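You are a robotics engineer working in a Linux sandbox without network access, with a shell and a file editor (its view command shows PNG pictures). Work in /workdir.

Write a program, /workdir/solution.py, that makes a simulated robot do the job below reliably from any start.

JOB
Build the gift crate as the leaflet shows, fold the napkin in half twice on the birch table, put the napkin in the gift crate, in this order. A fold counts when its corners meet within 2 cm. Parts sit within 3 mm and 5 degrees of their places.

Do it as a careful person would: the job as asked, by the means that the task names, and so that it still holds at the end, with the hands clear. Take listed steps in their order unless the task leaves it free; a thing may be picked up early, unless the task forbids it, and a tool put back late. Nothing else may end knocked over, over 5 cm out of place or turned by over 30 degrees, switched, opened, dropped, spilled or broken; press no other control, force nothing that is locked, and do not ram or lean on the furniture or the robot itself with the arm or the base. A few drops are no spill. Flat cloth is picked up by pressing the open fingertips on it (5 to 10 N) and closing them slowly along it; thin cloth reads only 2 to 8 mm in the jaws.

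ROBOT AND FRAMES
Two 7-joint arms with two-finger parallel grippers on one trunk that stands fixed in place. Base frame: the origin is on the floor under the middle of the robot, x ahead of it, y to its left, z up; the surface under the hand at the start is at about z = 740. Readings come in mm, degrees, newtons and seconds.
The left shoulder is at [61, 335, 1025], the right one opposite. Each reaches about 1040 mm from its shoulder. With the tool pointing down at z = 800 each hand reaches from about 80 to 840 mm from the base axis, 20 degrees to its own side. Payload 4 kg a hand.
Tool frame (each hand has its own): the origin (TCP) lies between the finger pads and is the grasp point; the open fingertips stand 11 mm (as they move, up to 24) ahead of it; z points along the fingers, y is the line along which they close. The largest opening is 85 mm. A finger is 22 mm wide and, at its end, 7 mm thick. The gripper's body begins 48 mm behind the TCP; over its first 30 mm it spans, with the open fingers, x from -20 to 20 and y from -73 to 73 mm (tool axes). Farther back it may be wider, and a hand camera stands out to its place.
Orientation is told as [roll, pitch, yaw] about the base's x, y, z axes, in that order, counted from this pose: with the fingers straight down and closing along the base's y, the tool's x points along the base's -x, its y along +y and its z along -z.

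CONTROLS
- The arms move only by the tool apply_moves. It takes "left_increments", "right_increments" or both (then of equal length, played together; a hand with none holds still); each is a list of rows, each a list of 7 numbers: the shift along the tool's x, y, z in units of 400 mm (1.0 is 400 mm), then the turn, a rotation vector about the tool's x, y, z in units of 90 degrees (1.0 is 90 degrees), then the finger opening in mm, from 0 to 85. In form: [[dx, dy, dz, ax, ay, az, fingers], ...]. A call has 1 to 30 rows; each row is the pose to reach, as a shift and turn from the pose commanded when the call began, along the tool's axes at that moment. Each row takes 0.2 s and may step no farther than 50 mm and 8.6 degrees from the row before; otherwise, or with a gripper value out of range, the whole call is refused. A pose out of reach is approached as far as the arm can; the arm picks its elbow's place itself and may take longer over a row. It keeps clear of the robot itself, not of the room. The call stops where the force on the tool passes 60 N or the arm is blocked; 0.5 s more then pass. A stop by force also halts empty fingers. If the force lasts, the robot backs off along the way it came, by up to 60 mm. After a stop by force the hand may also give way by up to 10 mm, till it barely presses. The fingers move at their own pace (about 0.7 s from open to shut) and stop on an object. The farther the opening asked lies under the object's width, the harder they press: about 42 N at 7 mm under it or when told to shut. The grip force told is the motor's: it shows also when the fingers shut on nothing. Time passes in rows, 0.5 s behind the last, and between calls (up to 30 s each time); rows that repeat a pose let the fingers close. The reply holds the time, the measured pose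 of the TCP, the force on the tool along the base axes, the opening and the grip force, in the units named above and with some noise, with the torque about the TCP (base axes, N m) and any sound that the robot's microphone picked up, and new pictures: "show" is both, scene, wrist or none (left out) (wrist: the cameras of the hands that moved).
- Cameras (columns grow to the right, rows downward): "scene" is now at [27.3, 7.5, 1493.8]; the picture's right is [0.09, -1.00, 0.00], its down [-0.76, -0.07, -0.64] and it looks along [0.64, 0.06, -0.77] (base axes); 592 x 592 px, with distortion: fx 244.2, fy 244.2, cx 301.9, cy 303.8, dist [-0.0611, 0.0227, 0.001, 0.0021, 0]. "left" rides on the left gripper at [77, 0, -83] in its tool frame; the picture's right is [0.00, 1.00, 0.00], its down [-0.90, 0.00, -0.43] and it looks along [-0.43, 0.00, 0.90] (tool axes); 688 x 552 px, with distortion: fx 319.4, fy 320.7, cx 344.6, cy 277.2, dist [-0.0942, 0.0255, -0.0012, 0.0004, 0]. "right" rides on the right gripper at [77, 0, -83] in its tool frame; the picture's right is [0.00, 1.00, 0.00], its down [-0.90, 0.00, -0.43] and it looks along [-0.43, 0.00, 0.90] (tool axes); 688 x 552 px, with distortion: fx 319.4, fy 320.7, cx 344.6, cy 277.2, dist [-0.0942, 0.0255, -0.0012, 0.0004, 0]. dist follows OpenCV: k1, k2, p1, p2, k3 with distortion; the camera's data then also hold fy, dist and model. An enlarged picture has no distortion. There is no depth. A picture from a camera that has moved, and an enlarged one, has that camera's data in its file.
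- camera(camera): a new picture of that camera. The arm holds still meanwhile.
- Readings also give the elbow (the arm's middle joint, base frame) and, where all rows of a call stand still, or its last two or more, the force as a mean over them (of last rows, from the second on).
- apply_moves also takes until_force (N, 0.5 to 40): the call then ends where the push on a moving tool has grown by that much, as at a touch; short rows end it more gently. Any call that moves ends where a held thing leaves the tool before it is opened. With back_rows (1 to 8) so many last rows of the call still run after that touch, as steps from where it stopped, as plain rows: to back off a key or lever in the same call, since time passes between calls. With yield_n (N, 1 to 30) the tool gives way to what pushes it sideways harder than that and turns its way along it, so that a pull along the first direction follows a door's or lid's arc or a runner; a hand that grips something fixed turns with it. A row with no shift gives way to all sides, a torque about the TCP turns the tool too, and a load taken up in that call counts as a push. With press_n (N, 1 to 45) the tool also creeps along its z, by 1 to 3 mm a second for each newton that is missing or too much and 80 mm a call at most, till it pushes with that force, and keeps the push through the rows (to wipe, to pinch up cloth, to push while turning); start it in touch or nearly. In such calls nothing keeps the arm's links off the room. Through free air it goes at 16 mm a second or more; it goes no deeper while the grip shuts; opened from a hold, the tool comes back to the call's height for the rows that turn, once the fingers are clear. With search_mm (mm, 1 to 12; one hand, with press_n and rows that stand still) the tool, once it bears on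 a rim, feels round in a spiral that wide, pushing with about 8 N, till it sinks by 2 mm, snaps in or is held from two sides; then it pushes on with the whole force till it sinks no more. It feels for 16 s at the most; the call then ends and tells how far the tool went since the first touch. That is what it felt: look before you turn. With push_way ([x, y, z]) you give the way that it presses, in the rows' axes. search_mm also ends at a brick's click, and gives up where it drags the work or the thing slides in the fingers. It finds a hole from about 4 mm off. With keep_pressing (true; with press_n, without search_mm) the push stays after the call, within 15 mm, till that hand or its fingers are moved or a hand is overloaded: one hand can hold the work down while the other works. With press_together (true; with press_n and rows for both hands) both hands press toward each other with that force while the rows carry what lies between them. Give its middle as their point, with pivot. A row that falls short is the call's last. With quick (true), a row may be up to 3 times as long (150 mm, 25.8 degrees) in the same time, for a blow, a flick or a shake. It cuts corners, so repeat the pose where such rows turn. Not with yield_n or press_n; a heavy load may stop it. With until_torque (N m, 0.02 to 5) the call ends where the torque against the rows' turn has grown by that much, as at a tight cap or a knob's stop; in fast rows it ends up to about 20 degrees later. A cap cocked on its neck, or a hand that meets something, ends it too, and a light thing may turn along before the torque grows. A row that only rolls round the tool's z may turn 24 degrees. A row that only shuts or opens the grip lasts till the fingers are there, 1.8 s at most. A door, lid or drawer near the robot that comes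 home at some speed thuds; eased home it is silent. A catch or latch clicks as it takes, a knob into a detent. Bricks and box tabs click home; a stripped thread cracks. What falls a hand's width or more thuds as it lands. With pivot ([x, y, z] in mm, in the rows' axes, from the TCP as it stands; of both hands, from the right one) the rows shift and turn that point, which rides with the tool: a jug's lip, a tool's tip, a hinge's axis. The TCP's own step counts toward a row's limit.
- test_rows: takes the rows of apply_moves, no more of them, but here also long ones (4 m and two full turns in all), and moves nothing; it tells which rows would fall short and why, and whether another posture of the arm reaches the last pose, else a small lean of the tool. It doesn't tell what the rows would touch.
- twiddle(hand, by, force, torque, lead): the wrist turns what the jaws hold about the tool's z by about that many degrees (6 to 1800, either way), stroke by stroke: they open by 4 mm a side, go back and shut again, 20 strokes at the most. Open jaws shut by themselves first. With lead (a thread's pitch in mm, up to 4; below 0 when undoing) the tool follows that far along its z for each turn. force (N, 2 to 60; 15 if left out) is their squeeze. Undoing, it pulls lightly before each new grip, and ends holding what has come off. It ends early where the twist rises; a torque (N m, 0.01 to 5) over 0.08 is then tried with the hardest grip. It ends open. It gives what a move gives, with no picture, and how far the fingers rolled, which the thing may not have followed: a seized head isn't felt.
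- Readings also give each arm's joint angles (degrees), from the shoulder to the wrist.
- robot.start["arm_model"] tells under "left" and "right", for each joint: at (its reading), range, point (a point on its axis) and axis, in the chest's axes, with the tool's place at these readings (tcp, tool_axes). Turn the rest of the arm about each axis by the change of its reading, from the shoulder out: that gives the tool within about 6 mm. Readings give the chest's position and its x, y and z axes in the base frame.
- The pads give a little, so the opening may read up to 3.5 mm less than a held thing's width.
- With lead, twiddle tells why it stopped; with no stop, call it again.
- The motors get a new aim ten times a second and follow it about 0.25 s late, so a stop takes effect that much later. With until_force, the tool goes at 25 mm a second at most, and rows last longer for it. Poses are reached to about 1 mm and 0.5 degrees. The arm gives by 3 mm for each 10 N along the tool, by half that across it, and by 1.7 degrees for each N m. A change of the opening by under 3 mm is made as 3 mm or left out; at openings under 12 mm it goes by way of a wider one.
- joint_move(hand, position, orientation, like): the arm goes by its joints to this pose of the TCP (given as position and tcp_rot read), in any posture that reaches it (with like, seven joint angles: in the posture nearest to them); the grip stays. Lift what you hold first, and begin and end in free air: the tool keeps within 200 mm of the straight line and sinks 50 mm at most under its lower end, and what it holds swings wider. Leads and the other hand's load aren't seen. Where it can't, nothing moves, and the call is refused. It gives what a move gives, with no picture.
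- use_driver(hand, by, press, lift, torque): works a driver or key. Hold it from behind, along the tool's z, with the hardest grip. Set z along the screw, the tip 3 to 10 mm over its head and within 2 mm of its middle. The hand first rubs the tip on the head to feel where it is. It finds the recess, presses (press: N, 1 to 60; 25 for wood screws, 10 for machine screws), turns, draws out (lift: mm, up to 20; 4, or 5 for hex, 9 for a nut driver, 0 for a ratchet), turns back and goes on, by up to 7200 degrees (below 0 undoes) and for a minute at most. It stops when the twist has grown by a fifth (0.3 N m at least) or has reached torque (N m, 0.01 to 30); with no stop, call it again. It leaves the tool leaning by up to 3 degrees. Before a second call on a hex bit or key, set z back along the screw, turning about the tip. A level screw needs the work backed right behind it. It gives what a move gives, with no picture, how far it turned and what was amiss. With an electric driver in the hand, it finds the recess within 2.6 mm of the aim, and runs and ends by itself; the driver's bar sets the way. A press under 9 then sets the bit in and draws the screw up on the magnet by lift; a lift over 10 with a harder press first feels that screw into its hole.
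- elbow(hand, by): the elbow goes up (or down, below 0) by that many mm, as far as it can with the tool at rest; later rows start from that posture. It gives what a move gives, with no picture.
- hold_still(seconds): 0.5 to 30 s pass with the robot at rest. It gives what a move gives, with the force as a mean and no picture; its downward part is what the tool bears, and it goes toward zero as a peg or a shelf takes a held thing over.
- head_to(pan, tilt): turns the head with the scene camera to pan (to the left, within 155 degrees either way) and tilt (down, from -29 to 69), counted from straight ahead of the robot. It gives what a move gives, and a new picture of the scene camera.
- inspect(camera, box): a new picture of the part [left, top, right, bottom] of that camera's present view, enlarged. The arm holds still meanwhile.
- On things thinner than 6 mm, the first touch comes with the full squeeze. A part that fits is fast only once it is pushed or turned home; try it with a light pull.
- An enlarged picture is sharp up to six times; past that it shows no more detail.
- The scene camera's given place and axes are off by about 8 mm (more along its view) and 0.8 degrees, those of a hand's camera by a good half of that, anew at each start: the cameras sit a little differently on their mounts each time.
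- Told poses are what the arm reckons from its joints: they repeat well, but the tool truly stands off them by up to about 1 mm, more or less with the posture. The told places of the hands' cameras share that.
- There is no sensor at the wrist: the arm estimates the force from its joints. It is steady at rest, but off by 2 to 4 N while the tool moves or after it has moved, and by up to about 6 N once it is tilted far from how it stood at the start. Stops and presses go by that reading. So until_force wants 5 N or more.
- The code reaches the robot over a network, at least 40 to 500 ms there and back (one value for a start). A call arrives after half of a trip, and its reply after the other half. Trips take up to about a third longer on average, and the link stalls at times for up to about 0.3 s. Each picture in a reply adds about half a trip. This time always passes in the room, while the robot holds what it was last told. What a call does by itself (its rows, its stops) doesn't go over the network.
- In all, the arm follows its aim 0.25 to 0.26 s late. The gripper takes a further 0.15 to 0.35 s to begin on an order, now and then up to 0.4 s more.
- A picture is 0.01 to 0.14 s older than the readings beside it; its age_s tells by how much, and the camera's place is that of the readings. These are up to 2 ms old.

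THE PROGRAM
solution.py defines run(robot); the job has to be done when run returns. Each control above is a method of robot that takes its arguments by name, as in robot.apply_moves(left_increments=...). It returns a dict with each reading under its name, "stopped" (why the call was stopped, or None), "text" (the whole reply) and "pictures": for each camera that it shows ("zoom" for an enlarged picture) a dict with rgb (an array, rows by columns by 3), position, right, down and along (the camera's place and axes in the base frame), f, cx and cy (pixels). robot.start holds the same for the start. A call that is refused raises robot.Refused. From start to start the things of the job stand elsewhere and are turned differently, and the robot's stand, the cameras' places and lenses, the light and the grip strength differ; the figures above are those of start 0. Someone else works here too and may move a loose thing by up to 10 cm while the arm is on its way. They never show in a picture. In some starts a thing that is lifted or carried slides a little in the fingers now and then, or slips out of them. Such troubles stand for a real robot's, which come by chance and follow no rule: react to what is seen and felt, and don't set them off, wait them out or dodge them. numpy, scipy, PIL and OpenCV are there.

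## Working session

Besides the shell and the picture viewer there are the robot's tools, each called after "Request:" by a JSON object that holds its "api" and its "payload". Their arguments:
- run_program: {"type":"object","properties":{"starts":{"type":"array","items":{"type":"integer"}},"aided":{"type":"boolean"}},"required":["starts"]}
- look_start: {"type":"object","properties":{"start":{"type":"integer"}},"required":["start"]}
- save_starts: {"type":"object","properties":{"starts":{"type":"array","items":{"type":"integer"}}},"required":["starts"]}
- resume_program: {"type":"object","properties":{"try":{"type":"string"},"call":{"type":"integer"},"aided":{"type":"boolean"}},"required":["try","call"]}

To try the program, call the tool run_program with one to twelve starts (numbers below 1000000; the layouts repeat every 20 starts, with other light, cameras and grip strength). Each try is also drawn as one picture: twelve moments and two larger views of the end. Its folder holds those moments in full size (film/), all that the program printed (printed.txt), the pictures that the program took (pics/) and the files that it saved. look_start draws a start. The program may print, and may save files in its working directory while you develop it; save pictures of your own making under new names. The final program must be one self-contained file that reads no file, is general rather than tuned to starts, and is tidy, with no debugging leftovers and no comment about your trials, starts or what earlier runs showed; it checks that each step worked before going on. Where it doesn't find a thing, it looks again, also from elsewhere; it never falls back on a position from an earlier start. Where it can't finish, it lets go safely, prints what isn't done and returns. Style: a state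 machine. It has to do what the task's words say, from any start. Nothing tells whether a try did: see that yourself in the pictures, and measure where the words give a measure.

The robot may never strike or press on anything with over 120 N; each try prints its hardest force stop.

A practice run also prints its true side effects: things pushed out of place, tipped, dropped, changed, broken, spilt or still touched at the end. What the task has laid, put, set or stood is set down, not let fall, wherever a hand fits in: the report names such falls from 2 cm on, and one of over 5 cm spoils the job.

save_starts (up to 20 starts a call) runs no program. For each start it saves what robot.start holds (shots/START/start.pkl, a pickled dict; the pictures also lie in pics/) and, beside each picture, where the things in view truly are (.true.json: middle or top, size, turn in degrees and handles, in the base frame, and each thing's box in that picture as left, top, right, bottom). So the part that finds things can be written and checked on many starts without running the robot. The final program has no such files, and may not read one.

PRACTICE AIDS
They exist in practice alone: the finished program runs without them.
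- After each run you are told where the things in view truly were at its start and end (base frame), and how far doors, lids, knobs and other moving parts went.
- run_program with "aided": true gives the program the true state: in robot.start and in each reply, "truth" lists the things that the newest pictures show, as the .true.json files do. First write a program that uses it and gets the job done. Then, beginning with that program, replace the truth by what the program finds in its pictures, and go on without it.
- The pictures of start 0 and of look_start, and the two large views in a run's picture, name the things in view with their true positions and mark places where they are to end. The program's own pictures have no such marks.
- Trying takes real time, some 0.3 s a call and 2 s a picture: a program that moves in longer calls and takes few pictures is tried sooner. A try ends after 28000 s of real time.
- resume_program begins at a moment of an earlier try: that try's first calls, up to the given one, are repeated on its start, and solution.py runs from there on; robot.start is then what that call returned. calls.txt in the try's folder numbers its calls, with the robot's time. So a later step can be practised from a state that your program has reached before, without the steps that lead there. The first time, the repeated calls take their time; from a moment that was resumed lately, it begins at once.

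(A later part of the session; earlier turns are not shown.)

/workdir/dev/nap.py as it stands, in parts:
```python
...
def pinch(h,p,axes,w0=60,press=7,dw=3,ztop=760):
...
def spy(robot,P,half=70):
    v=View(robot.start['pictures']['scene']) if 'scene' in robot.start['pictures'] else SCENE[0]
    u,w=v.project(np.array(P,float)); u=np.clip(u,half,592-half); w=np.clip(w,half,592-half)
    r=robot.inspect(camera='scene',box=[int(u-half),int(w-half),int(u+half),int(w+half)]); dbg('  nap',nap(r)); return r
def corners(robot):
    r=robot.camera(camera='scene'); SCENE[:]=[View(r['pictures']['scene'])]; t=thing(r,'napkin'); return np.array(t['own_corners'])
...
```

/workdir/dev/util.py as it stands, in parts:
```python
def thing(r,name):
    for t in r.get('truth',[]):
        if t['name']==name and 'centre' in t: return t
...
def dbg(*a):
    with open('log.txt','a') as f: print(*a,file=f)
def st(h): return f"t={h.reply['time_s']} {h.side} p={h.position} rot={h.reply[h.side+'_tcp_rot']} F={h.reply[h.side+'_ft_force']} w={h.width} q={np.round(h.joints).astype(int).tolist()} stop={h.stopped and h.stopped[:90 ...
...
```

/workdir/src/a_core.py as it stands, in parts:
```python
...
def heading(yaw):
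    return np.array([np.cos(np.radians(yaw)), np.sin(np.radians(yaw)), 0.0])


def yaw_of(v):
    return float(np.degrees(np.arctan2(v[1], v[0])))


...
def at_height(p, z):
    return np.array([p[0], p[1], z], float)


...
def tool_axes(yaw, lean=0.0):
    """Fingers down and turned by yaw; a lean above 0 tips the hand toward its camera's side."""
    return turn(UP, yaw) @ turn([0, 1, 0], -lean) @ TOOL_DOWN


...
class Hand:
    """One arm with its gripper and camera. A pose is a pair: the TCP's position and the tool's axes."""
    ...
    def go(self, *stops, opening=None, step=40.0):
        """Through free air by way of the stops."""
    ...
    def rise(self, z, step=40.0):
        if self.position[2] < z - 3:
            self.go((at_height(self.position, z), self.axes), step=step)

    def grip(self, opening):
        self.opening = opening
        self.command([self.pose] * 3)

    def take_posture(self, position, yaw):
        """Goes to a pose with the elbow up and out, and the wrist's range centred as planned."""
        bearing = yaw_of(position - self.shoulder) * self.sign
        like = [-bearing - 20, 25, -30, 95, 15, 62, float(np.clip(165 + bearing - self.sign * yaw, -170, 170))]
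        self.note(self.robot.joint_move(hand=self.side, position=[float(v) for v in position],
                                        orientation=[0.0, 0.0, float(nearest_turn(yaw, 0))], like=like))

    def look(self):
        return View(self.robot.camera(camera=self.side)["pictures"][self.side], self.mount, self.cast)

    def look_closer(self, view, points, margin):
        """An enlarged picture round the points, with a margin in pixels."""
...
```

```bash
cd /workdir; cat src/z_run.py; cat dev/util.py; cat dev/nap.py; cat dev/mk; cat dev/e7.py; cat dev/off.py
```

```text
# ---------------------------------------------------------------- the job

class Work:
    """The hands, and what is known of the table and the things on it."""

    def __init__(self, robot):
        self.robot = robot
        self.left, self.right = Hand(robot, "left"), Hand(robot, "right")
        self.table_z = 740.0
        self.stand = self.crate = None
        self.progress = "nothing is built"
        self.visits = collections.Counter()

    def note_progress(self, text):
        self.progress = text
        self.visits.clear()
        dbg('==', text, self.right.reply['time_s'])

    def travel(self, hand, pose, lowest, opening=None, balls=HAND_BALLS):
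        """To a pose, no lower than given on the way. Goes round the leaflet, and makes wide turns in the open."""
        start, end = ((at_height(p, max(p[2], lowest)), axes) for p, axes in (hand.pose, pose))
        spin = abs(hand.wrist_yaw(end[1]) - hand.wrist_yaw(start[1]))
        stops = [start, end]
        if dist(start[0][:2], end[0][:2]) < 5 and hand.position[2] > pose[0][2] and dist(start[1], end[1]) < 0.1:
            stops = []
        elif self.stand:
            if spin > 60 and min(dist(p[:2], hand.shoulder[:2]) for p in (start[0], end[0])) < 320:
                open_spot = self.stand.in_front(np.array([450.0, end[0][1], max(start[0][2], end[0][2])]))
                stops = [start, (open_spot, start[1]), (open_spot, end[1]), end]
            gaps = [self.stand.gap_to_hand(*way, balls) for way in [start] + hand.path(stops, 15)]
            if min(gaps) < min(20, gaps[0] - 2, gaps[-1] - 2):
                stops[1:1] = [(self.stand.in_front(start[0]), start[1])]
                stops[-1:-1] = [(self.stand.in_front(end[0]), end[1])]
        hand.go(*stops, pose, opening=opening)

    def measure_crate(self, hand, view, guess, built, reach, pegs=(0, 1, 2, 3)):
        """Takes the crate's pose from its pegs, enlarging them if they are faint. Tells whether they showed."""
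        crate, fits = fit_crate([view], guess, built, reach, pegs)
        dbg('crate', crate.middle, round(crate.yaw, 2), fits)
        if np.median(fits) < 0.3 or (len(pegs) == 2 and fits.min() < 0.3):
            zooms = [hand.look_closer(view, np.array([foot, foot + UP * PEG_HEIGHT]), 60)
                     for foot in guess.pegs()[list(pegs)]]
            crate, fits = fit_crate(zooms, guess, built, reach, pegs)
            dbg('crate zoom', crate.middle, round(crate.yaw, 2), fits)
            if np.sort(fits)[len(pegs) // 4] < 0.22:
                return False
        self.crate = crate
        return True

    def locate_crate(self, hand, built, views=()):
        """Measures the crate from above; where it is not as last seen, looks for it. Returns the last picture."""
        stations = itertools.chain(views, STATIONS[1:] + STATIONS[:1])
        guess, reach = self.crate, 4
        while True:
            if guess:
                yaw = nearest_turn(guess.yaw, hand.wrist_yaw(hand.axes), 90)
                self.travel(hand, (guess.middle + UP * 180, tool_axes(yaw)), self.table_z + CARRY_HEIGHT,
                            min(hand.opening, SLAT_OPENING))
                view = hand.look()
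                if self.measure_crate(hand, view, guess, built, reach):
                    return view
            view = next(stations, None)
            if view is None:
                raise Trouble("the crate was not found")
            if not isinstance(view, View):
                self.travel(hand, (np.array(view) + UP * self.table_z, tool_axes(-90)), self.table_z + CARRY_HEIGHT)
                view = hand.look()
            grid = Grid((200, -500), (720, 280), self.table_z + BASE_HEIGHT, 2.5)
            guess, fit = find_crate(view, grid, built, self.crate.yaw if self.crate else 0.0)
            dbg('find crate', guess.middle, guess.yaw, fit)
            guess, reach = (guess if fit > 0.25 else None), 10


def run(robot):
    work = Work(robot)
    builder = Builder(work, None)
    work.left.rise(1060)
    work.left.go((np.array([400, 420, 1080.0]), tool_axes(40)))
    work.right.rise(1060)
    work.right.take_posture(np.array([450, -380, 1060.0]), -90)
    state = builder.get_to_know
    try:
        while state:
            work.visits[state.__name__] += 1
            if work.visits[state.__name__] > 8:
                raise Trouble(f"{state.__name__} keeps failing")
            try:
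                dbg('-', state.__name__)
                state = state()
            except Interrupted as why:
                dbg('INTERRUPTED', why, st(work.right))
                state = state.__self__.recover
    except Trouble as trouble:
        print(f"Not finished: {trouble}; {work.progress}.")
def thing(r,name):
    for t in r.get('truth',[]):
        if t['name']==name and 'centre' in t: return t
def nap(r):
    t=thing(r,'napkin')
    return None if t is None else (np.array(t['own_corners']).astype(int).tolist(),t['top_z'],t['lies_open'])
def dbg(*a):
    with open('log.txt','a') as f: print(*a,file=f)
def st(h): return f"t={h.reply['time_s']} {h.side} p={h.position} rot={h.reply[h.side+'_tcp_rot']} F={h.reply[h.side+'_ft_force']} w={h.width} q={np.round(h.joints).astype(int).tolist()} stop={h.stopped and h.stopped[:90]}"
np.set_printoptions(precision=2,suppress=True,linewidth=200)
def both(L,R,ls,rs,step=30.0,**kw):
    a=L.path(ls,step); b=R.path(rs,step); n=max(len(a),len(b))
    def res(h,P):
        idx=np.round(np.linspace(0,len(P),n+1)[1:]).astype(int); Q=[h.pose]+P; return [Q[i] for i in idx]
    if len(ls)==1:
        def lin(h,stop):
            d=dist(stop[0],h.position); from scipy.spatial.transform import Slerp
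            S=Slerp([0,1],Rotation.from_matrix([h.axes,stop[1]]))
            return [(h.position+(stop[0]-h.position)*t,S(t).as_matrix()) for t in np.arange(1,n+1)/n]
        a,b=lin(L,ls[0]),lin(R,rs[0])
    else: a,b=res(L,a),res(R,b)
    for k in range(0,n,28):
        r=L.robot.apply_moves(left_increments=[L.row(p) for p in a[k:k+28]],right_increments=[R.row(p) for p in b[k:k+28]],**kw)
        L.note(r); R.note(r)
        if r['stopped']: dbg('STOP',r['stopped']); return False
    return True
def pinch(h,p,axes,w0=60,press=7,dw=3,ztop=760):
    tip=axes[:,2]*fingertip_reach(w0)
    h.go((at_height(p,ztop+60)-tip,axes),opening=w0); h.go((at_height(p,ztop+6)-tip,axes),step=20)
    h.feel(at_height(p,735)-tip,axes,5,2.5); z=h.position[2]+tip[2]
    ws=[w0,w0]+list(np.arange(w0-dw,11,-dw))+[0,0,0]
    t0=h.reply['time_s']
    h.note(h.robot.apply_moves(**{h.side+'_increments':[[0,0,0,0,0,0,float(w)] for w in ws]},press_n=press)); h.opening=0
    dbg('pinch',h.side,'touch tip z',round(z,1),'end tip z',round(h.position[2]-24,1),'w',h.width,'dt',round(h.reply['time_s']-t0,1))
    return h.width
def spy(robot,P,half=70):
    v=View(robot.start['pictures']['scene']) if 'scene' in robot.start['pictures'] else SCENE[0]
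    u,w=v.project(np.array(P,float)); u=np.clip(u,half,592-half); w=np.clip(w,half,592-half)
    r=robot.inspect(camera='scene',box=[int(u-half),int(w-half),int(u+half),int(w+half)]); dbg('  nap',nap(r)); return r
def corners(robot):
    r=robot.camera(camera='scene'); SCENE[:]=[View(r['pictures']['scene'])]; t=thing(r,'napkin'); return np.array(t['own_corners'])
SCENE=[]
cd /workdir; cat src/[a-f]_*.py dev/util.py dev/nap.py dev/$1.py > solution.py; python3 -c "import solution"
def run(robot):
    L=Hand(robot,'left'); R=Hand(robot,'right')
    C=np.array(thing(robot.start,'napkin')['own_corners']); c=C.mean(0); a=yaw_of(C[2]-C[1]+C[3]-C[0])
    R.rise(1060); R.take_posture(np.array([400,-250,1060.]),-90)
    L.rise(1060); L.take_posture(np.array([450,380,1060.]),20); dbg(st(L))
    L.go((at_height(c-heading(a)*20,930),tool_axes(a+10))); dbg(st(L)); v=L.look(); L.look_closer(v,C,30)
    L.go((at_height(c-heading(a)*130,860),tool_axes(a+10,20))); dbg(st(L)); v=L.look(); L.look_closer(v,C,30)
    L.go((at_height(c+heading(a+90)*130,880),tool_axes(a+270,15))); dbg(st(L)); v=L.look(); L.look_closer(v,C,30)
import json,glob,os,pickle,sys,time
import numpy as np
from PIL import Image
def loadpic(png):
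    d=json.load(open(png[:-4]+'.json')); d['rgb']=np.array(Image.open(png).convert('RGB')); return d
def pics(run,kind='*'): return sorted(glob.glob(f'runs/{run}/pics/*_{kind}.png'))
def truth(s): return json.load(open(f'shots/{s%20}/pics/000_scene.true.json'))['things']
for f in sorted(glob.glob('src/*.py')): exec(compile(open(f).read(),f,'exec'))
np.set_printoptions(precision=2,suppress=True,linewidth=200)
def save(name,img):
    img=np.asarray(img)
    if img.dtype!=np.uint8: img=np.clip(img,0,255).astype(np.uint8)
    Image.fromarray(img).save(name)
def tile(ims,cols):
    h=max(i.shape[0] for i in ims); w=max(i.shape[1] for i in ims); rows=(len(ims)+cols-1)//cols
    W=np.zeros((rows*h,cols*w,3),np.uint8)
    for k,i in enumerate(ims):
        if i.ndim==2: i=np.dstack([i]*3)
        W[(k//cols)*h:(k//cols)*h+i.shape[0],(k%cols)*w:(k%cols)*w+i.shape[1]]=np.clip(i,0,255)
    return W
import re
def run_mount(run):
    for l in open(f'runs/{run}/log.txt'):
        if l.startswith('mount'): return np.array(re.findall(r'-?\d+\.?\d*',l[l.index('['):l.index(']')]),float)
def run_start(run): return int(run.split('start')[1])
def runs_of(*n): return [os.path.basename(d) for k in n for d in sorted(glob.glob(f'runs/{k:03d}_start*'))]
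def tslat(t):
    c=np.array(t['centre'])+UP*4.8; return Slat(t['name'].split()[0],[c+heading(t['yaw'])*104*e for e in (-1,1)])
def tcrate(s):
    c=[t for t in truth(s) if t['name']=='gift crate' and 'centre' in t][0]; return Crate(at_height(c['centre'],751),c['yaw']+90)
def tstand(s):
    l=[t for t in truth(s) if t['name']=='crate leaflet'][0]; a=l['yaw']+90
    return Stand(at_height(np.array(l['centre'])-heading(a)*93-heading(a+90)*210,740),a)
def tool_of(v):
    told=np.column_stack([v.picture[k] for k in ("right","down","along")])
    a=np.radians(25.5); C=np.array([[0,1,0],[-np.cos(a),0,-np.sin(a)],[-np.sin(a),0,np.cos(a)]]).T
    axes=told@C.T; return np.array(v.picture['position'])-axes@[77,0,-83],axes
def held_pics(run):
    m=run_mount(run); P=pics(run,'right'); cast=colour_cast(View(loadpic(P[2]),m),tstand(run_start(run))); out=[]
    for p in P:
        z=json.load(open(p[:-4]+'.json'))['position'][2]
        if 885<z<945:
            v=View(loadpic(p),m,cast); pos,ax=tool_of(v); v.name=p
            for c in ('purple','orange'):
                if paint(v,pos+np.array([[x,y,17] for x in (30,50,70) for y in (-5,5)])@ax.T,c).mean()>0.8: out.append((v,(pos,ax),c))
    return out
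```

```bash
cd /workdir; cat src/f_build.py; cat shots/0/pics/000_scene.true.json | head -150
```

```text
# ---------------------------------------------------------------- building the crate

SLAT_OPENING = 26.0     # the open fingers fit between two slats in a row
GRIP_DEPTH = 7.5        # how far the fingertips reach down a slat's sides
GRIP_OFFSET = 18.0      # from the slat's middle toward the camera, which then sees a hole
CARRY_HEIGHT = 112.0    # of the TCP over the table: a held slat passes over the pegs

# Where the right hand looks for things from, as (x, y, height over the table); the first two mostly show all.
STATIONS = [(450, -380, 320), (430, -100, 320), (380, -560, 320), (620, -430, 330), (330, -200, 320), (420, 120, 320)]


def planned_hold(colour, offset, lean):
    """A slat in the tool's frame, gripped off its middle and with the hand leaning along it."""
    along, down = turn([0, 1, 0], lean)[:, [0, 2]].T
    middle = fingertip_reach(SLAT_WIDTH) * UP + down * (11 * abs(along[2]) - GRIP_DEPTH) - along * offset
    return Slat(colour, [middle + along * HOLE_SPAN / 2 * end for end in (-1, 1)])


def pose_for(slat, hold):
    """The tool's pose at which a slat held that way lies at the given place."""
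    axes = slat.axes() @ hold.axes(-UP).T
    return slat.middle - axes @ hold.middle, axes


def raised(pose, by):
    return pose[0] + UP * by, pose[1]


class Builder:
    """The states that build the crate with the right hand. Each returns the state that follows."""

    def __init__(self, work, then):
        self.work, self.hand, self.then = work, work.right, then
        self.step = 0           # slats in place
        self.loose = []         # slats seen lying about
        self.vacated = []       # level places from which slats were taken
        self.blocked = []       # points beside which the fingers did not get down
        self.slat = self.hold = self.grasp = self.place = None
        self.misses = 0

    @property
    def colour(self):
        return LEAFLET[self.step][0]

    def built(self):
        return [self.work.crate.place_of(step) for step in range(self.step)]

    def travel(self, pose, opening=None):
        balls = HAND_BALLS
        if self.hold:
            balls = np.vstack([balls, np.column_stack([np.linspace(*self.hold.holes, 7), np.full(7, 16.0)])])
        self.work.travel(self.hand, pose, self.work.table_z + CARRY_HEIGHT, opening, balls)

    def look_from(self, station):
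        x, y, height = station
        self.travel((np.array([x, y, self.work.table_z + height], float), tool_axes(-90)), 85)
        return self.hand.look()

    def note_slats(self, view):
        """Adds the slats in a view to those known; of two sightings the more complete one is kept."""
        grid = Grid((150, -750), (900, 350), self.work.table_z + 15, 2.5)
        for slat in find_slats(view, grid, self.built()):
            twins = [k for k in self.loose if k.colour == slat.colour and abs(k.along @ slat.along) > 0.98
                     and k.gap_to(slat.middle) < 10]
            if not twins or dist(*slat.holes) > dist(*twins[0].holes) + 8:
                self.loose = [k for k in self.loose if k not in twins] + [slat]

    def get_to_know(self):
        """Finds the slats, sets the hand's camera right by their holes, and finds the leaflet."""
        work, views = self.work, []
        self.loose = []
        for station in STATIONS:
            views.append(self.look_from(station))
            self.note_slats(views[-1])
            if len(views) >= 2 and len(self.loose) >= 6:
                stand, fit = find_stand(views, work.table_z)
                if fit > 0.5:
                    break
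        else:
            raise Trouble("the slats or the leaflet were not found")
        work.stand, self.hand.cast = stand, colour_cast(views[1], stand)
        middle = np.median([slat.middle for slat in self.loose], 0)
        for yaw, lean, shift in ((-90, 20, (20, 40, 125)), (-130, -22, (30, 0, 175)), (-180, 0, (0, 0, 145)),
                                 (-20, 0, (0, 0, 165)), (-90, 0, (20, 20, 145))):
            self.travel((middle + shift, tool_axes(yaw, lean)))
            views.append(self.hand.look())
        mount, holes = calibrate(views[-5:], self.loose)
        dbg('mount', mount, len(holes), np.median(holes[:, 2]), 'stand', work.stand.corner, fit, self.hand.cast)
        if len(holes) < 8:
            return self.get_to_know
        self.hand.mount = mount
        work.table_z = float(np.median(holes[:, 2])) - SLAT_HEIGHT - BOARD_HEIGHT
        self.loose = []
        for view in views[:-5]:
            view.set_mount(mount)
            view.cast = self.hand.cast
            self.note_slats(view)
        work.stand, _ = find_stand(views[:-5], work.table_z)
        work.locate_crate(self.hand, 0, views[1:2])
        return self.choose_slat

    def survey(self):
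        """Looks for the loose slats anew."""
        self.hold, self.loose, self.blocked = None, [], []
        self.work.locate_crate(self.hand, self.step)
        for station in STATIONS:
            self.note_slats(self.look_from(station))
            if len(self.loose) >= len(LEAFLET) - self.step and any(k.colour == self.colour for k in self.loose):
                break
        if not any(slat.colour == self.colour for slat in self.loose):
            raise Trouble(f"no loose {self.colour} slat was found")
        return self.choose_slat

    def best_grasp(self, slat, room=None):
        """The cheapest way to take a slat, as (cost, slat with its second hole on the camera's side, hold).

        room tells how much free room lies round points at the slat's level.
        """
        best = (np.inf, None, None)
        for way, offset, lean in itertools.product((slat, slat.reversed()),
                                                   (GRIP_OFFSET, 32, 0, -35, 60, -70, 85, -90, 110, -110),
                                                   (0, 12, -12, 20, -20, 28, -28, -36)):
            hold = planned_hold(slat.colour, offset, lean)
            position, axes = pose_for(way, hold)
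            cost = abs(offset - GRIP_OFFSET) / 40 + abs(lean) / 10 + 4 * (not self.fit_to_place(hold))
            cost += abs(self.hand.wrist_yaw(axes) + 110) / 200
            cost += sum(8 * max(0.0, 1 - dist(way.points(offset)[:2], spot[:2]) / 130) for spot in self.blocked)
            if cost >= best[0] or not self.hand.reaches(position, axes):
                continue
            cost += max(0.0, 14 - self.work.stand.gap_to_hand(position, axes)) * 1.5
            if self.work.crate.covers(position + axes @ [77, 0, -83], 35) and lean > 12:
                cost += 6
            if room:
                fingers = way.points(offset + np.array([-11, 0, 11])[:, None], [-20, -13, 13, 20])
                cost += max(0.0, 3 - room(fingers).min()) * 3
            if cost < best[0]:
                best = (cost, way, hold)
        return best

    @staticmethod
    def fit_to_place(hold):
        """Whether a slat held this way can be measured and threaded onto the pegs."""
        return 5 < -hold.middle[0] < 55 and abs(hold.along[2]) < 0.16 and hold.middle[2] < 26

    def choose_slat(self):
        """Chooses the easiest slat of the colour that the leaflet asks for next."""
        fitting = [slat for slat in self.loose if slat.colour == self.colour]
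        if not fitting:
            return self.survey
        middle = np.median([slat.middle for slat in self.loose], 0)
        plans = [(self.best_grasp(slat), slat) for slat in fitting]
        (cost, way, _), chosen = min(plans, key=lambda plan: plan[0][0] + dist(plan[1].middle, middle) / 200)
        if way is None:
            raise Trouble("a slat lies out of reach")
        self.loose.remove(chosen)
        self.slat = way
        return self.inspect_slat

    def look_at_slat(self, aside, height):
        """A picture from above the slat, as low as the arm and the leaflet allow, and the slat in it."""
        axes = tool_axes(yaw_of(self.slat.along) + 180)
        shifts = [aside, -aside, aside / 2, -aside / 2, 0.0]
        for z, shift in itertools.product(self.slat.middle[2] + height + np.arange(0, 200, 20), shifts):
            position = at_height(self.slat.points(0.0, shift * np.sign(self.slat.axes()[0, 1] + 1e-6)), z)
            if self.hand.reaches(position, axes) and self.work.stand.gap_to_hand(position, axes) > 18:
                break
        self.travel((position, axes), 80)
        view = self.hand.look()
        grid = Grid(self.slat.middle - 190, self.slat.middle + 190, self.slat.middle[2], 1.5)
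        near = [slat for slat in find_slats(view, grid, self.built(), [self.colour])
                if self.slat.gap_to(slat.holes).mean() < 20]
        seen = min(near, key=lambda slat: self.slat.gap_to(slat.holes).mean(), default=None)
        if seen and dist(seen.middle, self.slat.middle) > 10:
            self.slat, self.blocked = seen if seen.along @ self.slat.along > 0 else seen.reversed(), []
        return view, seen

    def inspect_slat(self):
        """Measures the chosen slat from two sides and plans the grasp."""
        tries = self.work.visits["inspect_slat"]
        sightings = [self.look_at_slat(55 * (-1) ** tries, 145), self.look_at_slat(0, 100 + 10 * tries)]
        slat = all(rough for _, rough in sightings) and measure_slat(sightings)
        if not slat:
            dbg('not measured', [r and r.holes for _, r in sightings])
            return self.survey
        view = sightings[1][0]
        grid = Grid(slat.middle - 150, slat.middle + 150, slat.middle[2], 1.0)
        taken = np.maximum(paint(view, grid.points, "purple"), paint(view, grid.points, "orange")) > 0.5
        taken = ndimage.binary_opening(taken & (slat.gap_to(grid.points) > 2.5), iterations=2)
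        taken[0, 0] = True
        room = ndimage.distance_transform_edt(~taken)
        cost, self.slat, self.grasp = self.best_grasp(slat, lambda points: grid.read(room, points))
        if self.slat is None:
            raise Trouble("a slat lies out of reach")
        dbg('slat', self.colour, self.slat.holes.ravel(), 'cost', cost, 'hold', self.grasp.middle, self.grasp.along)
        return self.take_slat

    def take_slat(self):
        hand, pose = self.hand, pose_for(self.slat, self.grasp)
        self.travel(raised(pose, 45), SLAT_OPENING)
        hand.go(raised(pose, 16), step=20)
        hand.settle(*raised(pose, 16))
        hand.feel(*pose)
        dbg('down', pose[0], st(hand))
        if hand.position[2] > pose[0][2] + 3.5:
            self.blocked.append(hand.position + hand.axes[:, 2] * fingertip_reach(SLAT_OPENING))
            hand.go(raised(pose, 45))
            return self.inspect_slat
        hand.grip(0)
        dbg('grip', st(hand))
        if not 7 < hand.width < SLAT_WIDTH + 2.5:
            hand.grip(SLAT_OPENING)
            hand.go(raised(pose, 45))
            return self.survey
        if abs(self.slat.along[2]) < 0.01 and not self.work.crate.covers(self.slat.holes).any():
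            self.vacated.append(self.slat)
        self.hold, self.blocked = self.grasp, []
        hand.go(raised(pose, 25), step=12)
        return self.aim_slat if self.fit_to_place(self.hold) else self.regrip_slat

    def check_hold(self, view):
        """Measures how the slat lies in the fingers. Tells whether it is fit to be threaded."""
        if self.hand.width < 7:
            raise Interrupted("the slat has left the fingers")
        self.hold, whole = see_held_slat(view, self.hand.pose, self.hold) or (self.hold, False)
        dbg('held', self.hold.middle, self.hold.along * 100, whole)
        return whole and self.fit_to_place(self.hold)

    def regrip_slat(self):
        """Sets the slat down where another has lain, to take it again in the usual way."""
        hand = self.hand
        if abs(self.hold.along[2]) < 0.16:
            self.check_hold(hand.look())
        spots = [way for spot in self.vacated for way in (spot, spot.reversed())
                 if all(other.gap_to(np.linspace(*spot.holes, 20)).min() > 14 for other in self.loose)
                 and hand.reaches(*pose_for(way, self.hold))
                 and self.work.stand.gap_to_hand(*pose_for(way, self.hold)) > 14]
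        if not spots:
            raise Trouble("there is no place to set a slat down")
        spot = min(spots, key=lambda way: self.best_grasp(way)[0] + dist(pose_for(way, self.hold)[1], hand.axes) / 5)
        pose = pose_for(spot, self.hold)
        self.travel(raised(pose, 45))
        hand.go(raised(pose, 14), step=20)
        hand.feel(*raised(pose, -4))
        dbg('set down', pose[0], st(hand))
        hand.grip(SLAT_OPENING)
        self.hold = None
        hand.go(raised(pose, 45), step=20)
        self.vacated = [other for other in self.vacated if dist(other.middle, spot.middle) > 1]
        self.slat = self.best_grasp(spot)[1]
        return self.inspect_slat

    def aim_slat(self):
        """Measures the slat and the pegs in one picture, from over the crate's middle."""
        work, hand = self.work, self.hand
        side = work.crate.place_of(self.step)
        way = min((side, side.reversed()), key=lambda way: abs(hand.wrist_yaw(pose_for(way, self.hold)[1]) + 135))
        over_middle = Slat(self.colour, way.holes - way.middle + at_height(work.crate.middle, work.table_z + 98))
        position, axes = pose_for(over_middle, planned_hold(self.colour, 0, 0))
        self.travel((position + axes[:, 0] * GRIP_OFFSET, axes))
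        view = hand.look()
        if not self.check_hold(view):
            return self.regrip_slat
        near = [k for k, peg in enumerate(work.crate.pegs()) if (peg - work.crate.middle) @ way.along > 0]
        if not work.measure_crate(hand, view, work.crate, self.step, 4, near):
            work.locate_crate(hand, self.step)
            if dist(work.crate.place_of(self.step).holes, side.holes) > 6:
                return self.aim_slat
        self.place = work.crate.place_of(self.step)
        if self.place.along @ way.along < 0:
            self.place = self.place.reversed()
        return self.thread_slat

    def thread_slat(self):
        """Lowers the slat until the pegs' tips stand in its holes, and checks that they do."""
        hand, crate = self.hand, self.work.crate
        position, axes = pose_for(self.place, self.hold)
        if self.misses > 1:
            position = position + heading(110 * self.misses) * 1.5
        on_tips = crate.middle[2] + PEG_HEIGHT + SLAT_HEIGHT - self.place.middle[2]
        above = raised((position, axes), on_tips + 6)
        hand.go((at_height(position, max(hand.position[2], above[0][2])), axes), above, step=25)
        hand.settle(*above)
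        dbg('hover', hand.position - above[0], np.degrees(Rotation.from_matrix(axes @ hand.axes.T).as_rotvec()))
        before = self.hold
        hand.feel(*raised((position, axes), on_tips - 11))
        dbg('thread', hand.position - position, on_tips, st(hand))
        view = hand.look()
        fit_to_go_on = self.check_hold(view)
        height = hand.position[2] - position[2]
        peg = at_height(self.place.holes[1], crate.middle[2])
        in_hole = peg_in_hole(view, peg, self.place.middle[2] + height)
        dbg('in hole', in_hole)
        if fit_to_go_on and height < on_tips - 6 and abs(self.hold.along[2] - before.along[2]) < 0.045 and in_hole > 0.1:
            return self.seat_slat
        self.misses += 1
        hand.go(raised((position, axes), on_tips + 25), step=10)
        return self.aim_slat

    def seat_slat(self):
        """Lowers the slat along the pegs until it rests, and lets go."""
        hand = self.hand
        seat = at_height(hand.position, pose_for(self.place, self.hold)[0][2])
        for _ in range(3):
            hand.feel(seat - UP * 2, hand.axes, 7, 3.5)
            dbg('seat', hand.position - seat, st(hand))
            if hand.position[2] < seat[2] + 2.5:
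                break
        hand.grip(SLAT_OPENING)
        self.hold = None
        hand.go(raised(hand.pose, 20), step=10)
        return self.check_slat

    def check_slat(self):
        """Looks at the crate from above: every slat so far has to sit in its place."""
        work = self.work
        view = work.locate_crate(self.hand, self.step + 1)
        if not slat_sits(view, work.crate.place_of(self.step)):
            dbg('does not sit')
            return self.survey
        self.step, self.misses = self.step + 1, 0
        work.note_progress(f"{self.step} of {len(LEAFLET)} slats are in place")
        return self.choose_slat if self.step < len(LEAFLET) else self.then

    def recover(self):
        """After a stopped move: carries on with the slat if it is still held, else looks round."""
        self.hand.rise(self.hand.position[2] + 30)
        if self.hold and self.hand.width > 7:
            return self.aim_slat if self.fit_to_place(self.hold) else self.regrip_slat
        return self.survey if self.work.crate else self.get_to_know
{"time_s": 0.0, "things": [{"name": "gift crate", "centre": [453.0, -53.0, 770.0], "size": [236.0, 236.0, 60.0], "yaw": -102.0, "tilt": 0, "foot_top_z": [740.0, 800.0], "box": [286, 309, 369, 391]}, {"name": "purple slat", "centre": [298.0, -368.0, 752.0], "size": [235.0, 14.0, 9.0], "yaw": -90.0, "tilt": 0, "foot_top_z": [748.0, 757.0], "box": [396, 394, 477, 407]}, {"name": "purple slat", "centre": [334.0, -370.0, 752.0], "size": [235.0, 14.0, 9.0], "yaw": -90.0, "tilt": 0, "foot_top_z": [748.0, 757.0], "box": [395, 382, 473, 394]}, {"name": "orange slat", "centre": [511.0, -368.0, 752.0], "size": [235.0, 14.0, 9.0], "yaw": -90.0, "tilt": 0, "foot_top_z": [748.0, 757.0], "box": [386, 334, 455, 344]}, {"name": "orange slat",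 "centre": [547.0, -370.0, 752.0], "size": [235.0, 14.0, 9.0], "yaw": -90.0, "tilt": 0, "foot_top_z": [748.0, 757.0], "box": [385, 326, 451, 335]}, {"name": "purple slat", "centre": [369.0, -372.0, 752.0], "size": [235.0, 14.0, 9.0], "yaw": -90.0, "tilt": 0, "foot_top_z": [748.0, 757.0], "box": [393, 371, 470, 383]}, {"name": "purple slat", "centre": [405.0, -368.0, 752.0], "size": [235.0, 14.0, 9.0], "yaw": -90.0, "tilt": 0, "foot_top_z": [748.0, 757.0], "box": [391, 361, 465, 372]}, {"name": "orange slat", "centre": [582.0, -372.0, 752.0], "size": [235.0, 14.0, 9.0], "yaw": -90.0, "tilt": 0, "foot_top_z": [748.0, 757.0], "box": [384, 318, 449, 327]}, {"name": "orange slat", "centre": [780.0, -375.0, 744.0], "size": [235.0, 14.0, 9.0], "yaw": -71.0, "tilt": 0, "foot_top_z": [740.0, 749.0], "box": [380, 281, 424, 293]}, {"name": "purple slat", "centre": [440.0, -370.0, 752.0], "size": [235.0, 14.0, 9.0], "yaw": -90.0, "tilt": 0, "foot_top_z": [748.0, 757.0], "box": [389, 352, 462, 362]}, {"name": "purple slat", "centre": [476.0, -372.0, 752.0], "size": [235.0, 14.0, 9.0], "yaw": -90.0, "tilt": 0, "foot_top_z": [748.0, 757.0], "box": [389, 343, 459, 353]}, {"name": "napkin", "centre": [671.0, 378.0, 759.0], "corners": [[576.0, 305.0, 756.0], [726.0, 270.0, 745.0], [768.0, 447.0, 745.0], [612.0, 483.0, 745.0]], "top_z": 795.0, "own_corners": [[612.0, 483.0, 745.0], [576.0, 305.0, 756.0], [726.0, 270.0, 745.0], [768.0, 447.0, 745.0]], "lies_open": 0.3, "box": [193, 277, 253, 312]}, {"name": "birch table", "top": [548.0, 50.0, 740.0], "size": [1170.0, 580.0], "yaw": -90.0}, {"name": "gift crate", "top": [453.0, -53.0, 751.0], "size": [192.0, 192.0], "yaw": -102.0}, {"name": "crate leaflet", "centre": [725.0, 7.0, 873.0], "size": [420.0, 193.0, 265.0], "yaw": -91.0, "tilt": 0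, "foot_top_z": [740.0, 1005.0], "box": [261, 226, 382, 312]}, {"name": "slat board", "centre": [458.0, -370.0, 744.0], "size": [256.0, 344.0, 8.0], "yaw": -90.0, "tilt": 0, "foot_top_z": [740.0, 748.0], "box": [379, 312, 481, 410]}]}
```

View /workdir/start0/pics/000_scene.png

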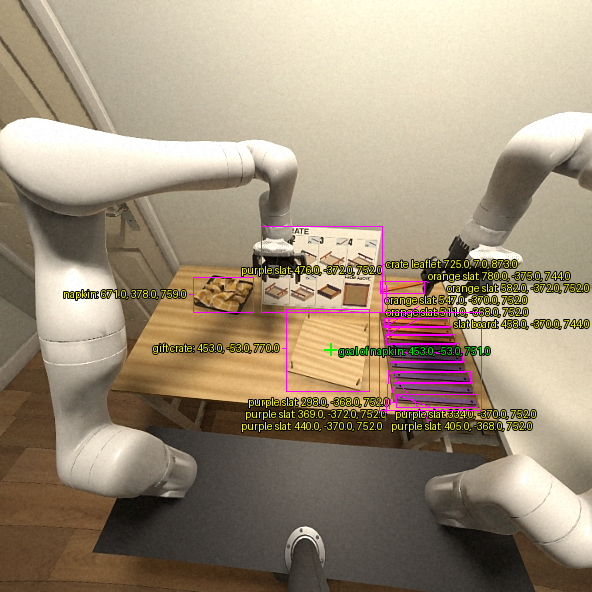

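```bash
cd /workdir; ls runs/013_start0/pics/*.png; cat runs/013_start0/log.txt; cat dev/m.py; rm -f v/a.png; python3 dev/m.py v/a.png 3 600 $(ls runs/013_start0/pics/*.png | tail -6)
```

```text
runs/013_start0/pics/000_left.png
runs/013_start0/pics/000_right.png
runs/013_start0/pics/000_scene.png
runs/013_start0/pics/007_left.png
runs/013_start0/pics/008_zoom.png
runs/013_start0/pics/010_left.png
runs/013_start0/pics/011_zoom.png
runs/013_start0/pics/017_left.png
runs/013_start0/pics/018_zoom.png
t=8.1 left p=[ 449.8  380.2 1059.8] rot=[-0.1, 0.0, 20.2] F=[0.5, 0.5, 1.8] w=85.1 q=[-43, 17, -48, 89, 13, 79, 154] stop=None
t=10.6 left p=[651.5 381.1 931.2] rot=[0.3, -0.2, -3.3] F=[1.5, 1.7, 0.8] w=85.1 q=[-23, 50, -43, 62, 32, 79, 169] stop=None
t=12.4 left p=[542.8 405.1 860.7] rot=[-0.3, -20.0, -2.8] F=[-2.1, 0.3, 1.5] w=85.1 q=[-52, 43, -60, 113, 64, 37, 137] stop=None
t=22.1 left p=[700.6 502.4 880.7] rot=[0.1, -15.1, -102.9] F=[0.3, 0.8, 2.0] w=85.1 q=[-24, 69, -16, 22, 2, 98, -60] stop=None
import sys
from PIL import Image, ImageDraw
def mosaic(out,files,cols=3,w=688):
    ims=[Image.open(f).convert('RGB') for f in files]
    ims=[i.resize((w,int(i.size[1]*w/i.size[0])),Image.LANCZOS) for i in ims]
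    h=max(i.size[1] for i in ims); rows=(len(ims)+cols-1)//cols
    W=Image.new('RGB',(min(cols,len(ims))*w,rows*h))
    for k,(i,f) in enumerate(zip(ims,files)):
        d=ImageDraw.Draw(i); t=f.split('/'); t=(t[1] if len(t)>2 else '')+' '+t[-1]
        d.rectangle([0,0,6*len(t)+4,12],fill=0); d.text((2,0),t,fill=(255,255,0)); W.paste(i,((k%cols)*w,(k//cols)*h))
    W.save(out)
if __name__=='__main__':
    mosaic(sys.argv[1],sys.argv[4:],int(sys.argv[2]),int(sys.argv[3]))
```

View /workdir/v/a.png

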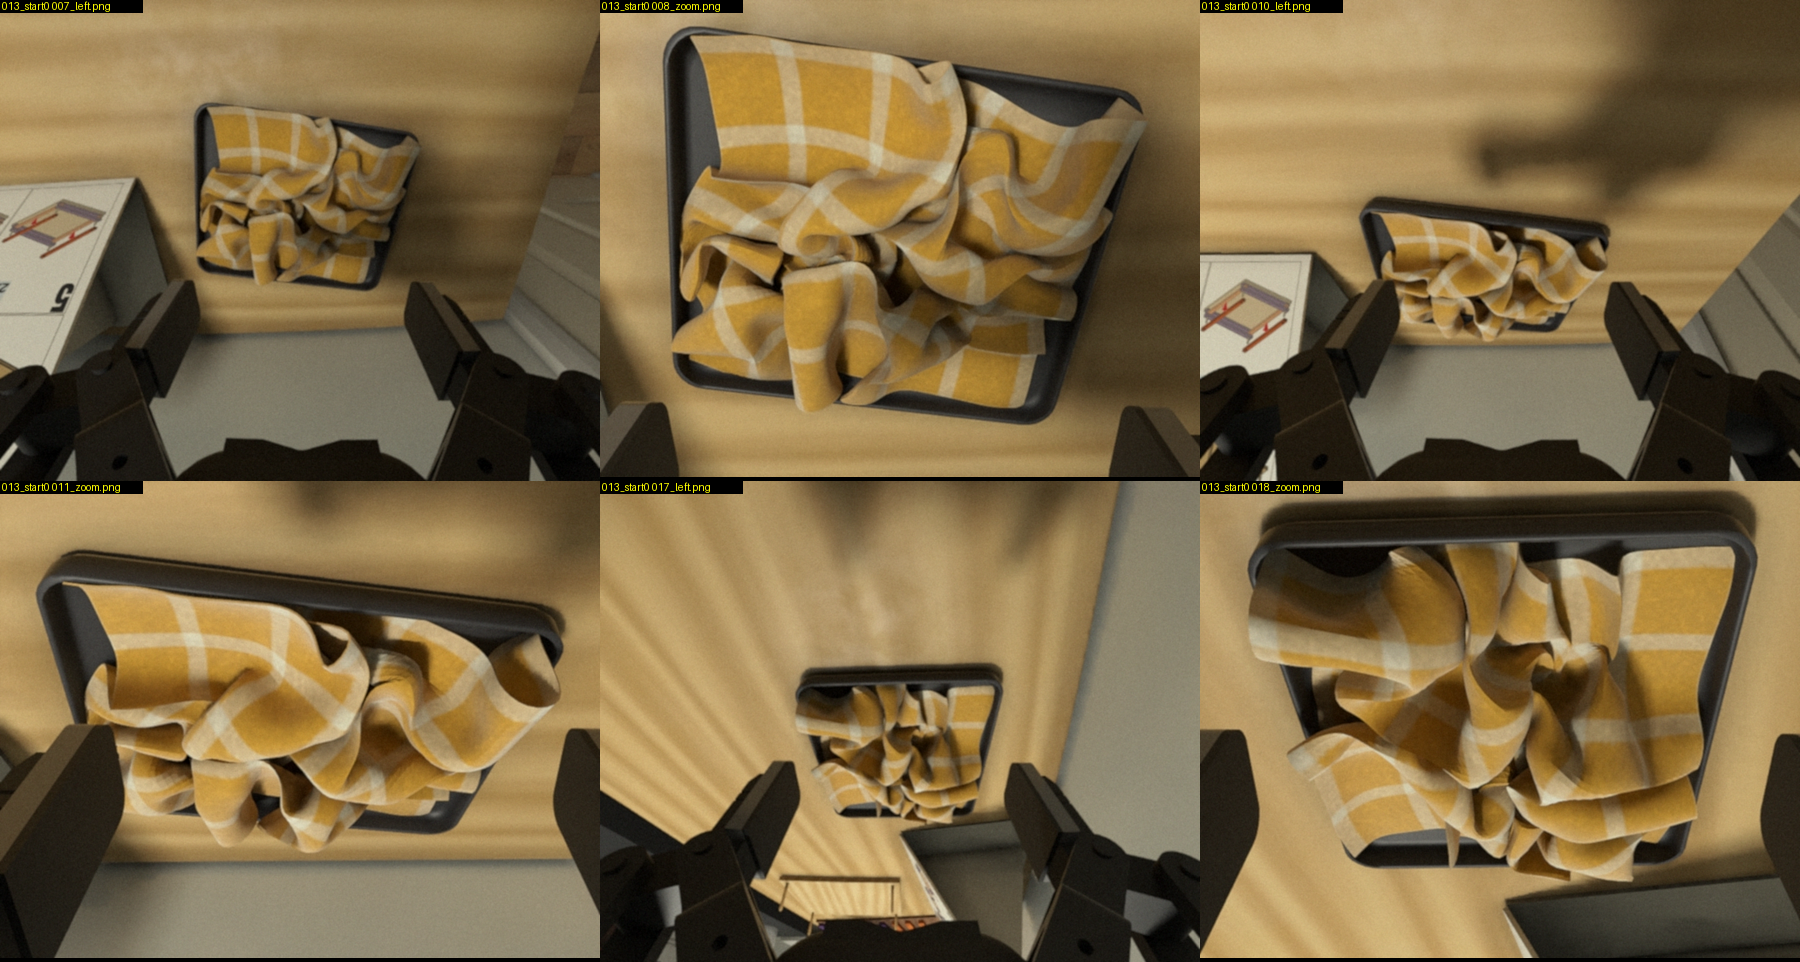

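```bash
cd /workdir; cat > dev/e8.py <<'EOF'
def run(robot):
    L=Hand(robot,'left'); R=Hand(robot,'right')
    C=np.array(thing(robot.start,'napkin')['own_corners']); c=C.mean(0); a=yaw_of(C[2]-C[1]+C[3]-C[0])
    ex,ey=heading(a),heading(a+90)
    R.rise(1060); R.take_posture(np.array([400,-100,1000.]),-90)
    L.rise(1060); L.take_posture(np.array([450,380,1060.]),90); dbg(st(L))
    # c1 flap: close along the near edge
    p=C[1]+ex*24+ey*38
    pinch(L,p,tool_axes(a+180),60,ztop=762); dbg(st(L))
    L.go((at_height(L.position,820),L.axes),step=15); L.look()
    goal=np.array([430,270,820.])
    L.go((goal,tool_axes(a+180+0)),step=15); corners(robot); spy(robot,[520,380,740],80)
    L.go((at_height(goal,740+24+4),L.axes),step=15)
    L.grip(60); L.go((at_height(goal,920),L.axes)); 
    L.go((np.array([500,400,960.]),tool_axes(90))); v=L.look(); C=corners(robot); dbg(C); L.look_closer(v,C,30)
EOF
sh dev/mk e8
```

```text
(no output)
```

Request:
{"api": "run_program", "payload": {"starts": [0], "aided": true}}

```text
start 0: the program ran to its end; ended at 41 s after 19 calls; force stops 0; side effects: none; picture: runs/014_start0/film.png
truly, at the start (base frame, mm): gift crate middle [453.0, -53.0, 770.0], turned -102.0 degrees; purple slat middle [298.0, -368.0, 752.0], turned -90.0 degrees; purple slat middle [334.0, -370.0, 752.0], turned -90.0 degrees; orange slat middle [511.0, -368.0, 752.0], turned -90.0 degrees; orange slat middle [547.0, -370.0, 752.0], turned -90.0 degrees; purple slat middle [369.0, -372.0, 752.0], turned -90.0 degrees; purple slat middle [405.0, -368.0, 752.0], turned -90.0 degrees; orange slat middle [582.0, -372.0, 752.0], turned -90.0 degrees; orange slat middle [780.0, -375.0, 744.0], turned -71.0 degrees; purple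 slat middle [440.0, -370.0, 752.0], turned -90.0 degrees; purple slat middle [476.0, -372.0, 752.0], turned -90.0 degrees; napkin middle [671.0, 378.0, 759.0], its own corners [[612.0, 483.0, 745.0], [576.0, 305.0, 756.0], [726.0, 270.0, 745.0], [768.0, 447.0, 745.0]], 30% lying open; birch table top [548.0, 50.0, 740.0], turned -90.0 degrees; gift crate top [453.0, -53.0, 751.0], turned -102.0 degrees; crate leaflet middle [725.0, 7.0, 873.0], turned -91.0 degrees; slat board middle [458.0, -370.0, 744.0], turned -90.0 degrees
truly, at the end (base frame, mm): gift crate middle [453.0, -53.0, 770.0], turned -102.0 degrees; purple slat middle [298.0, -368.0, 752.0], turned -90.0 degrees; purple slat middle [334.0, -370.0, 752.0], turned -90.0 degrees; orange slat middle [511.0, -368.0, 752.0], turned -90.0 degrees; orange slat middle [547.0, -370.0, 752.0], turned -90.0 degrees; purple slat middle [369.0, -372.0, 752.0], turned -90.0 degrees; purple slat middle [405.0, -368.0, 752.0], turned -90.0 degrees; orange slat middle [582.0, -372.0, 752.0], turned -90.0 degrees; orange slat middle [780.0, -375.0, 744.0], turned -71.0 degrees; purple slat middle [440.0, -370.0, 752.0], turned -90.0 degrees; purple slat middle [476.0, -372.0, 752.0], turned -90.0 degrees; napkin middle [555.0, 339.0, 750.0], its own corners [[578.0, 466.0, 741.0], [403.0, 252.0, 741.0], [638.0, 275.0, 741.0], [742.0, 421.0, 745.0]], 63% lying open; birch table top [548.0, 50.0, 740.0], turned -90.0 degrees; gift crate top [453.0, -53.0, 751.0], turned -102.0 degrees; napkin tray middle [672.0, 377.0, 748.0], turned -101.0 degrees; slat board middle [458.0, -370.0, 744.0], turned -90.0 degrees
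```

```bash
cd /workdir; cat runs/014_start0/log.txt; cat runs/014_start0/calls.txt | cut -c1-150; rm -f v/a.png; python3 dev/m.py v/a.png 3 600 $(ls runs/014_start0/pics/*.png | tail -6 | grep -v scene)
```

```text
t=9.6 left p=[ 449.8  379.8 1059.8] rot=[0.2, 0.1, 90.0] F=[-0.7, 2.5, 0.0] w=85.1 q=[-21, 13, -17, 90, 4, 78, 93] stop=None
pinch left touch tip z 745.4 end tip z 745.4 w 6.4 dt 13.2
t=29.3 left p=[607.7 335.8 769.4] rot=[-0.1, 0.2, 166.8] F=[-1.7, 1.4, 6.9] w=6.4 q=[0, 50, 1, 84, -1, 46, 15] stop=None
  nap ([[577, 466, 741], [404, 260, 790], [638, 275, 741], [742, 421, 745]], 814.0, 0.61)
[[578. 466. 741.]
 [403. 252. 741.]
 [638. 275. 741.]
 [742. 421. 745.]]
1 5.4 s joint_move
2 6.4 s apply_moves
3 9.6 s joint_move
4 12.2 s apply_moves
5 13.3 s apply_moves
6 16.1 s apply_moves
7 29.3 s apply_moves
8 30.7 s apply_moves
9 30.7 s camera
10 33.9 s apply_moves
11 34.0 s camera
12 34.0 s inspect
13 35.4 s apply_moves
14 37.2 s apply_moves
15 38.5 s apply_moves
16 41.1 s apply_moves
17 41.1 s camera
18 41.2 s camera
19 41.3 s inspect
```

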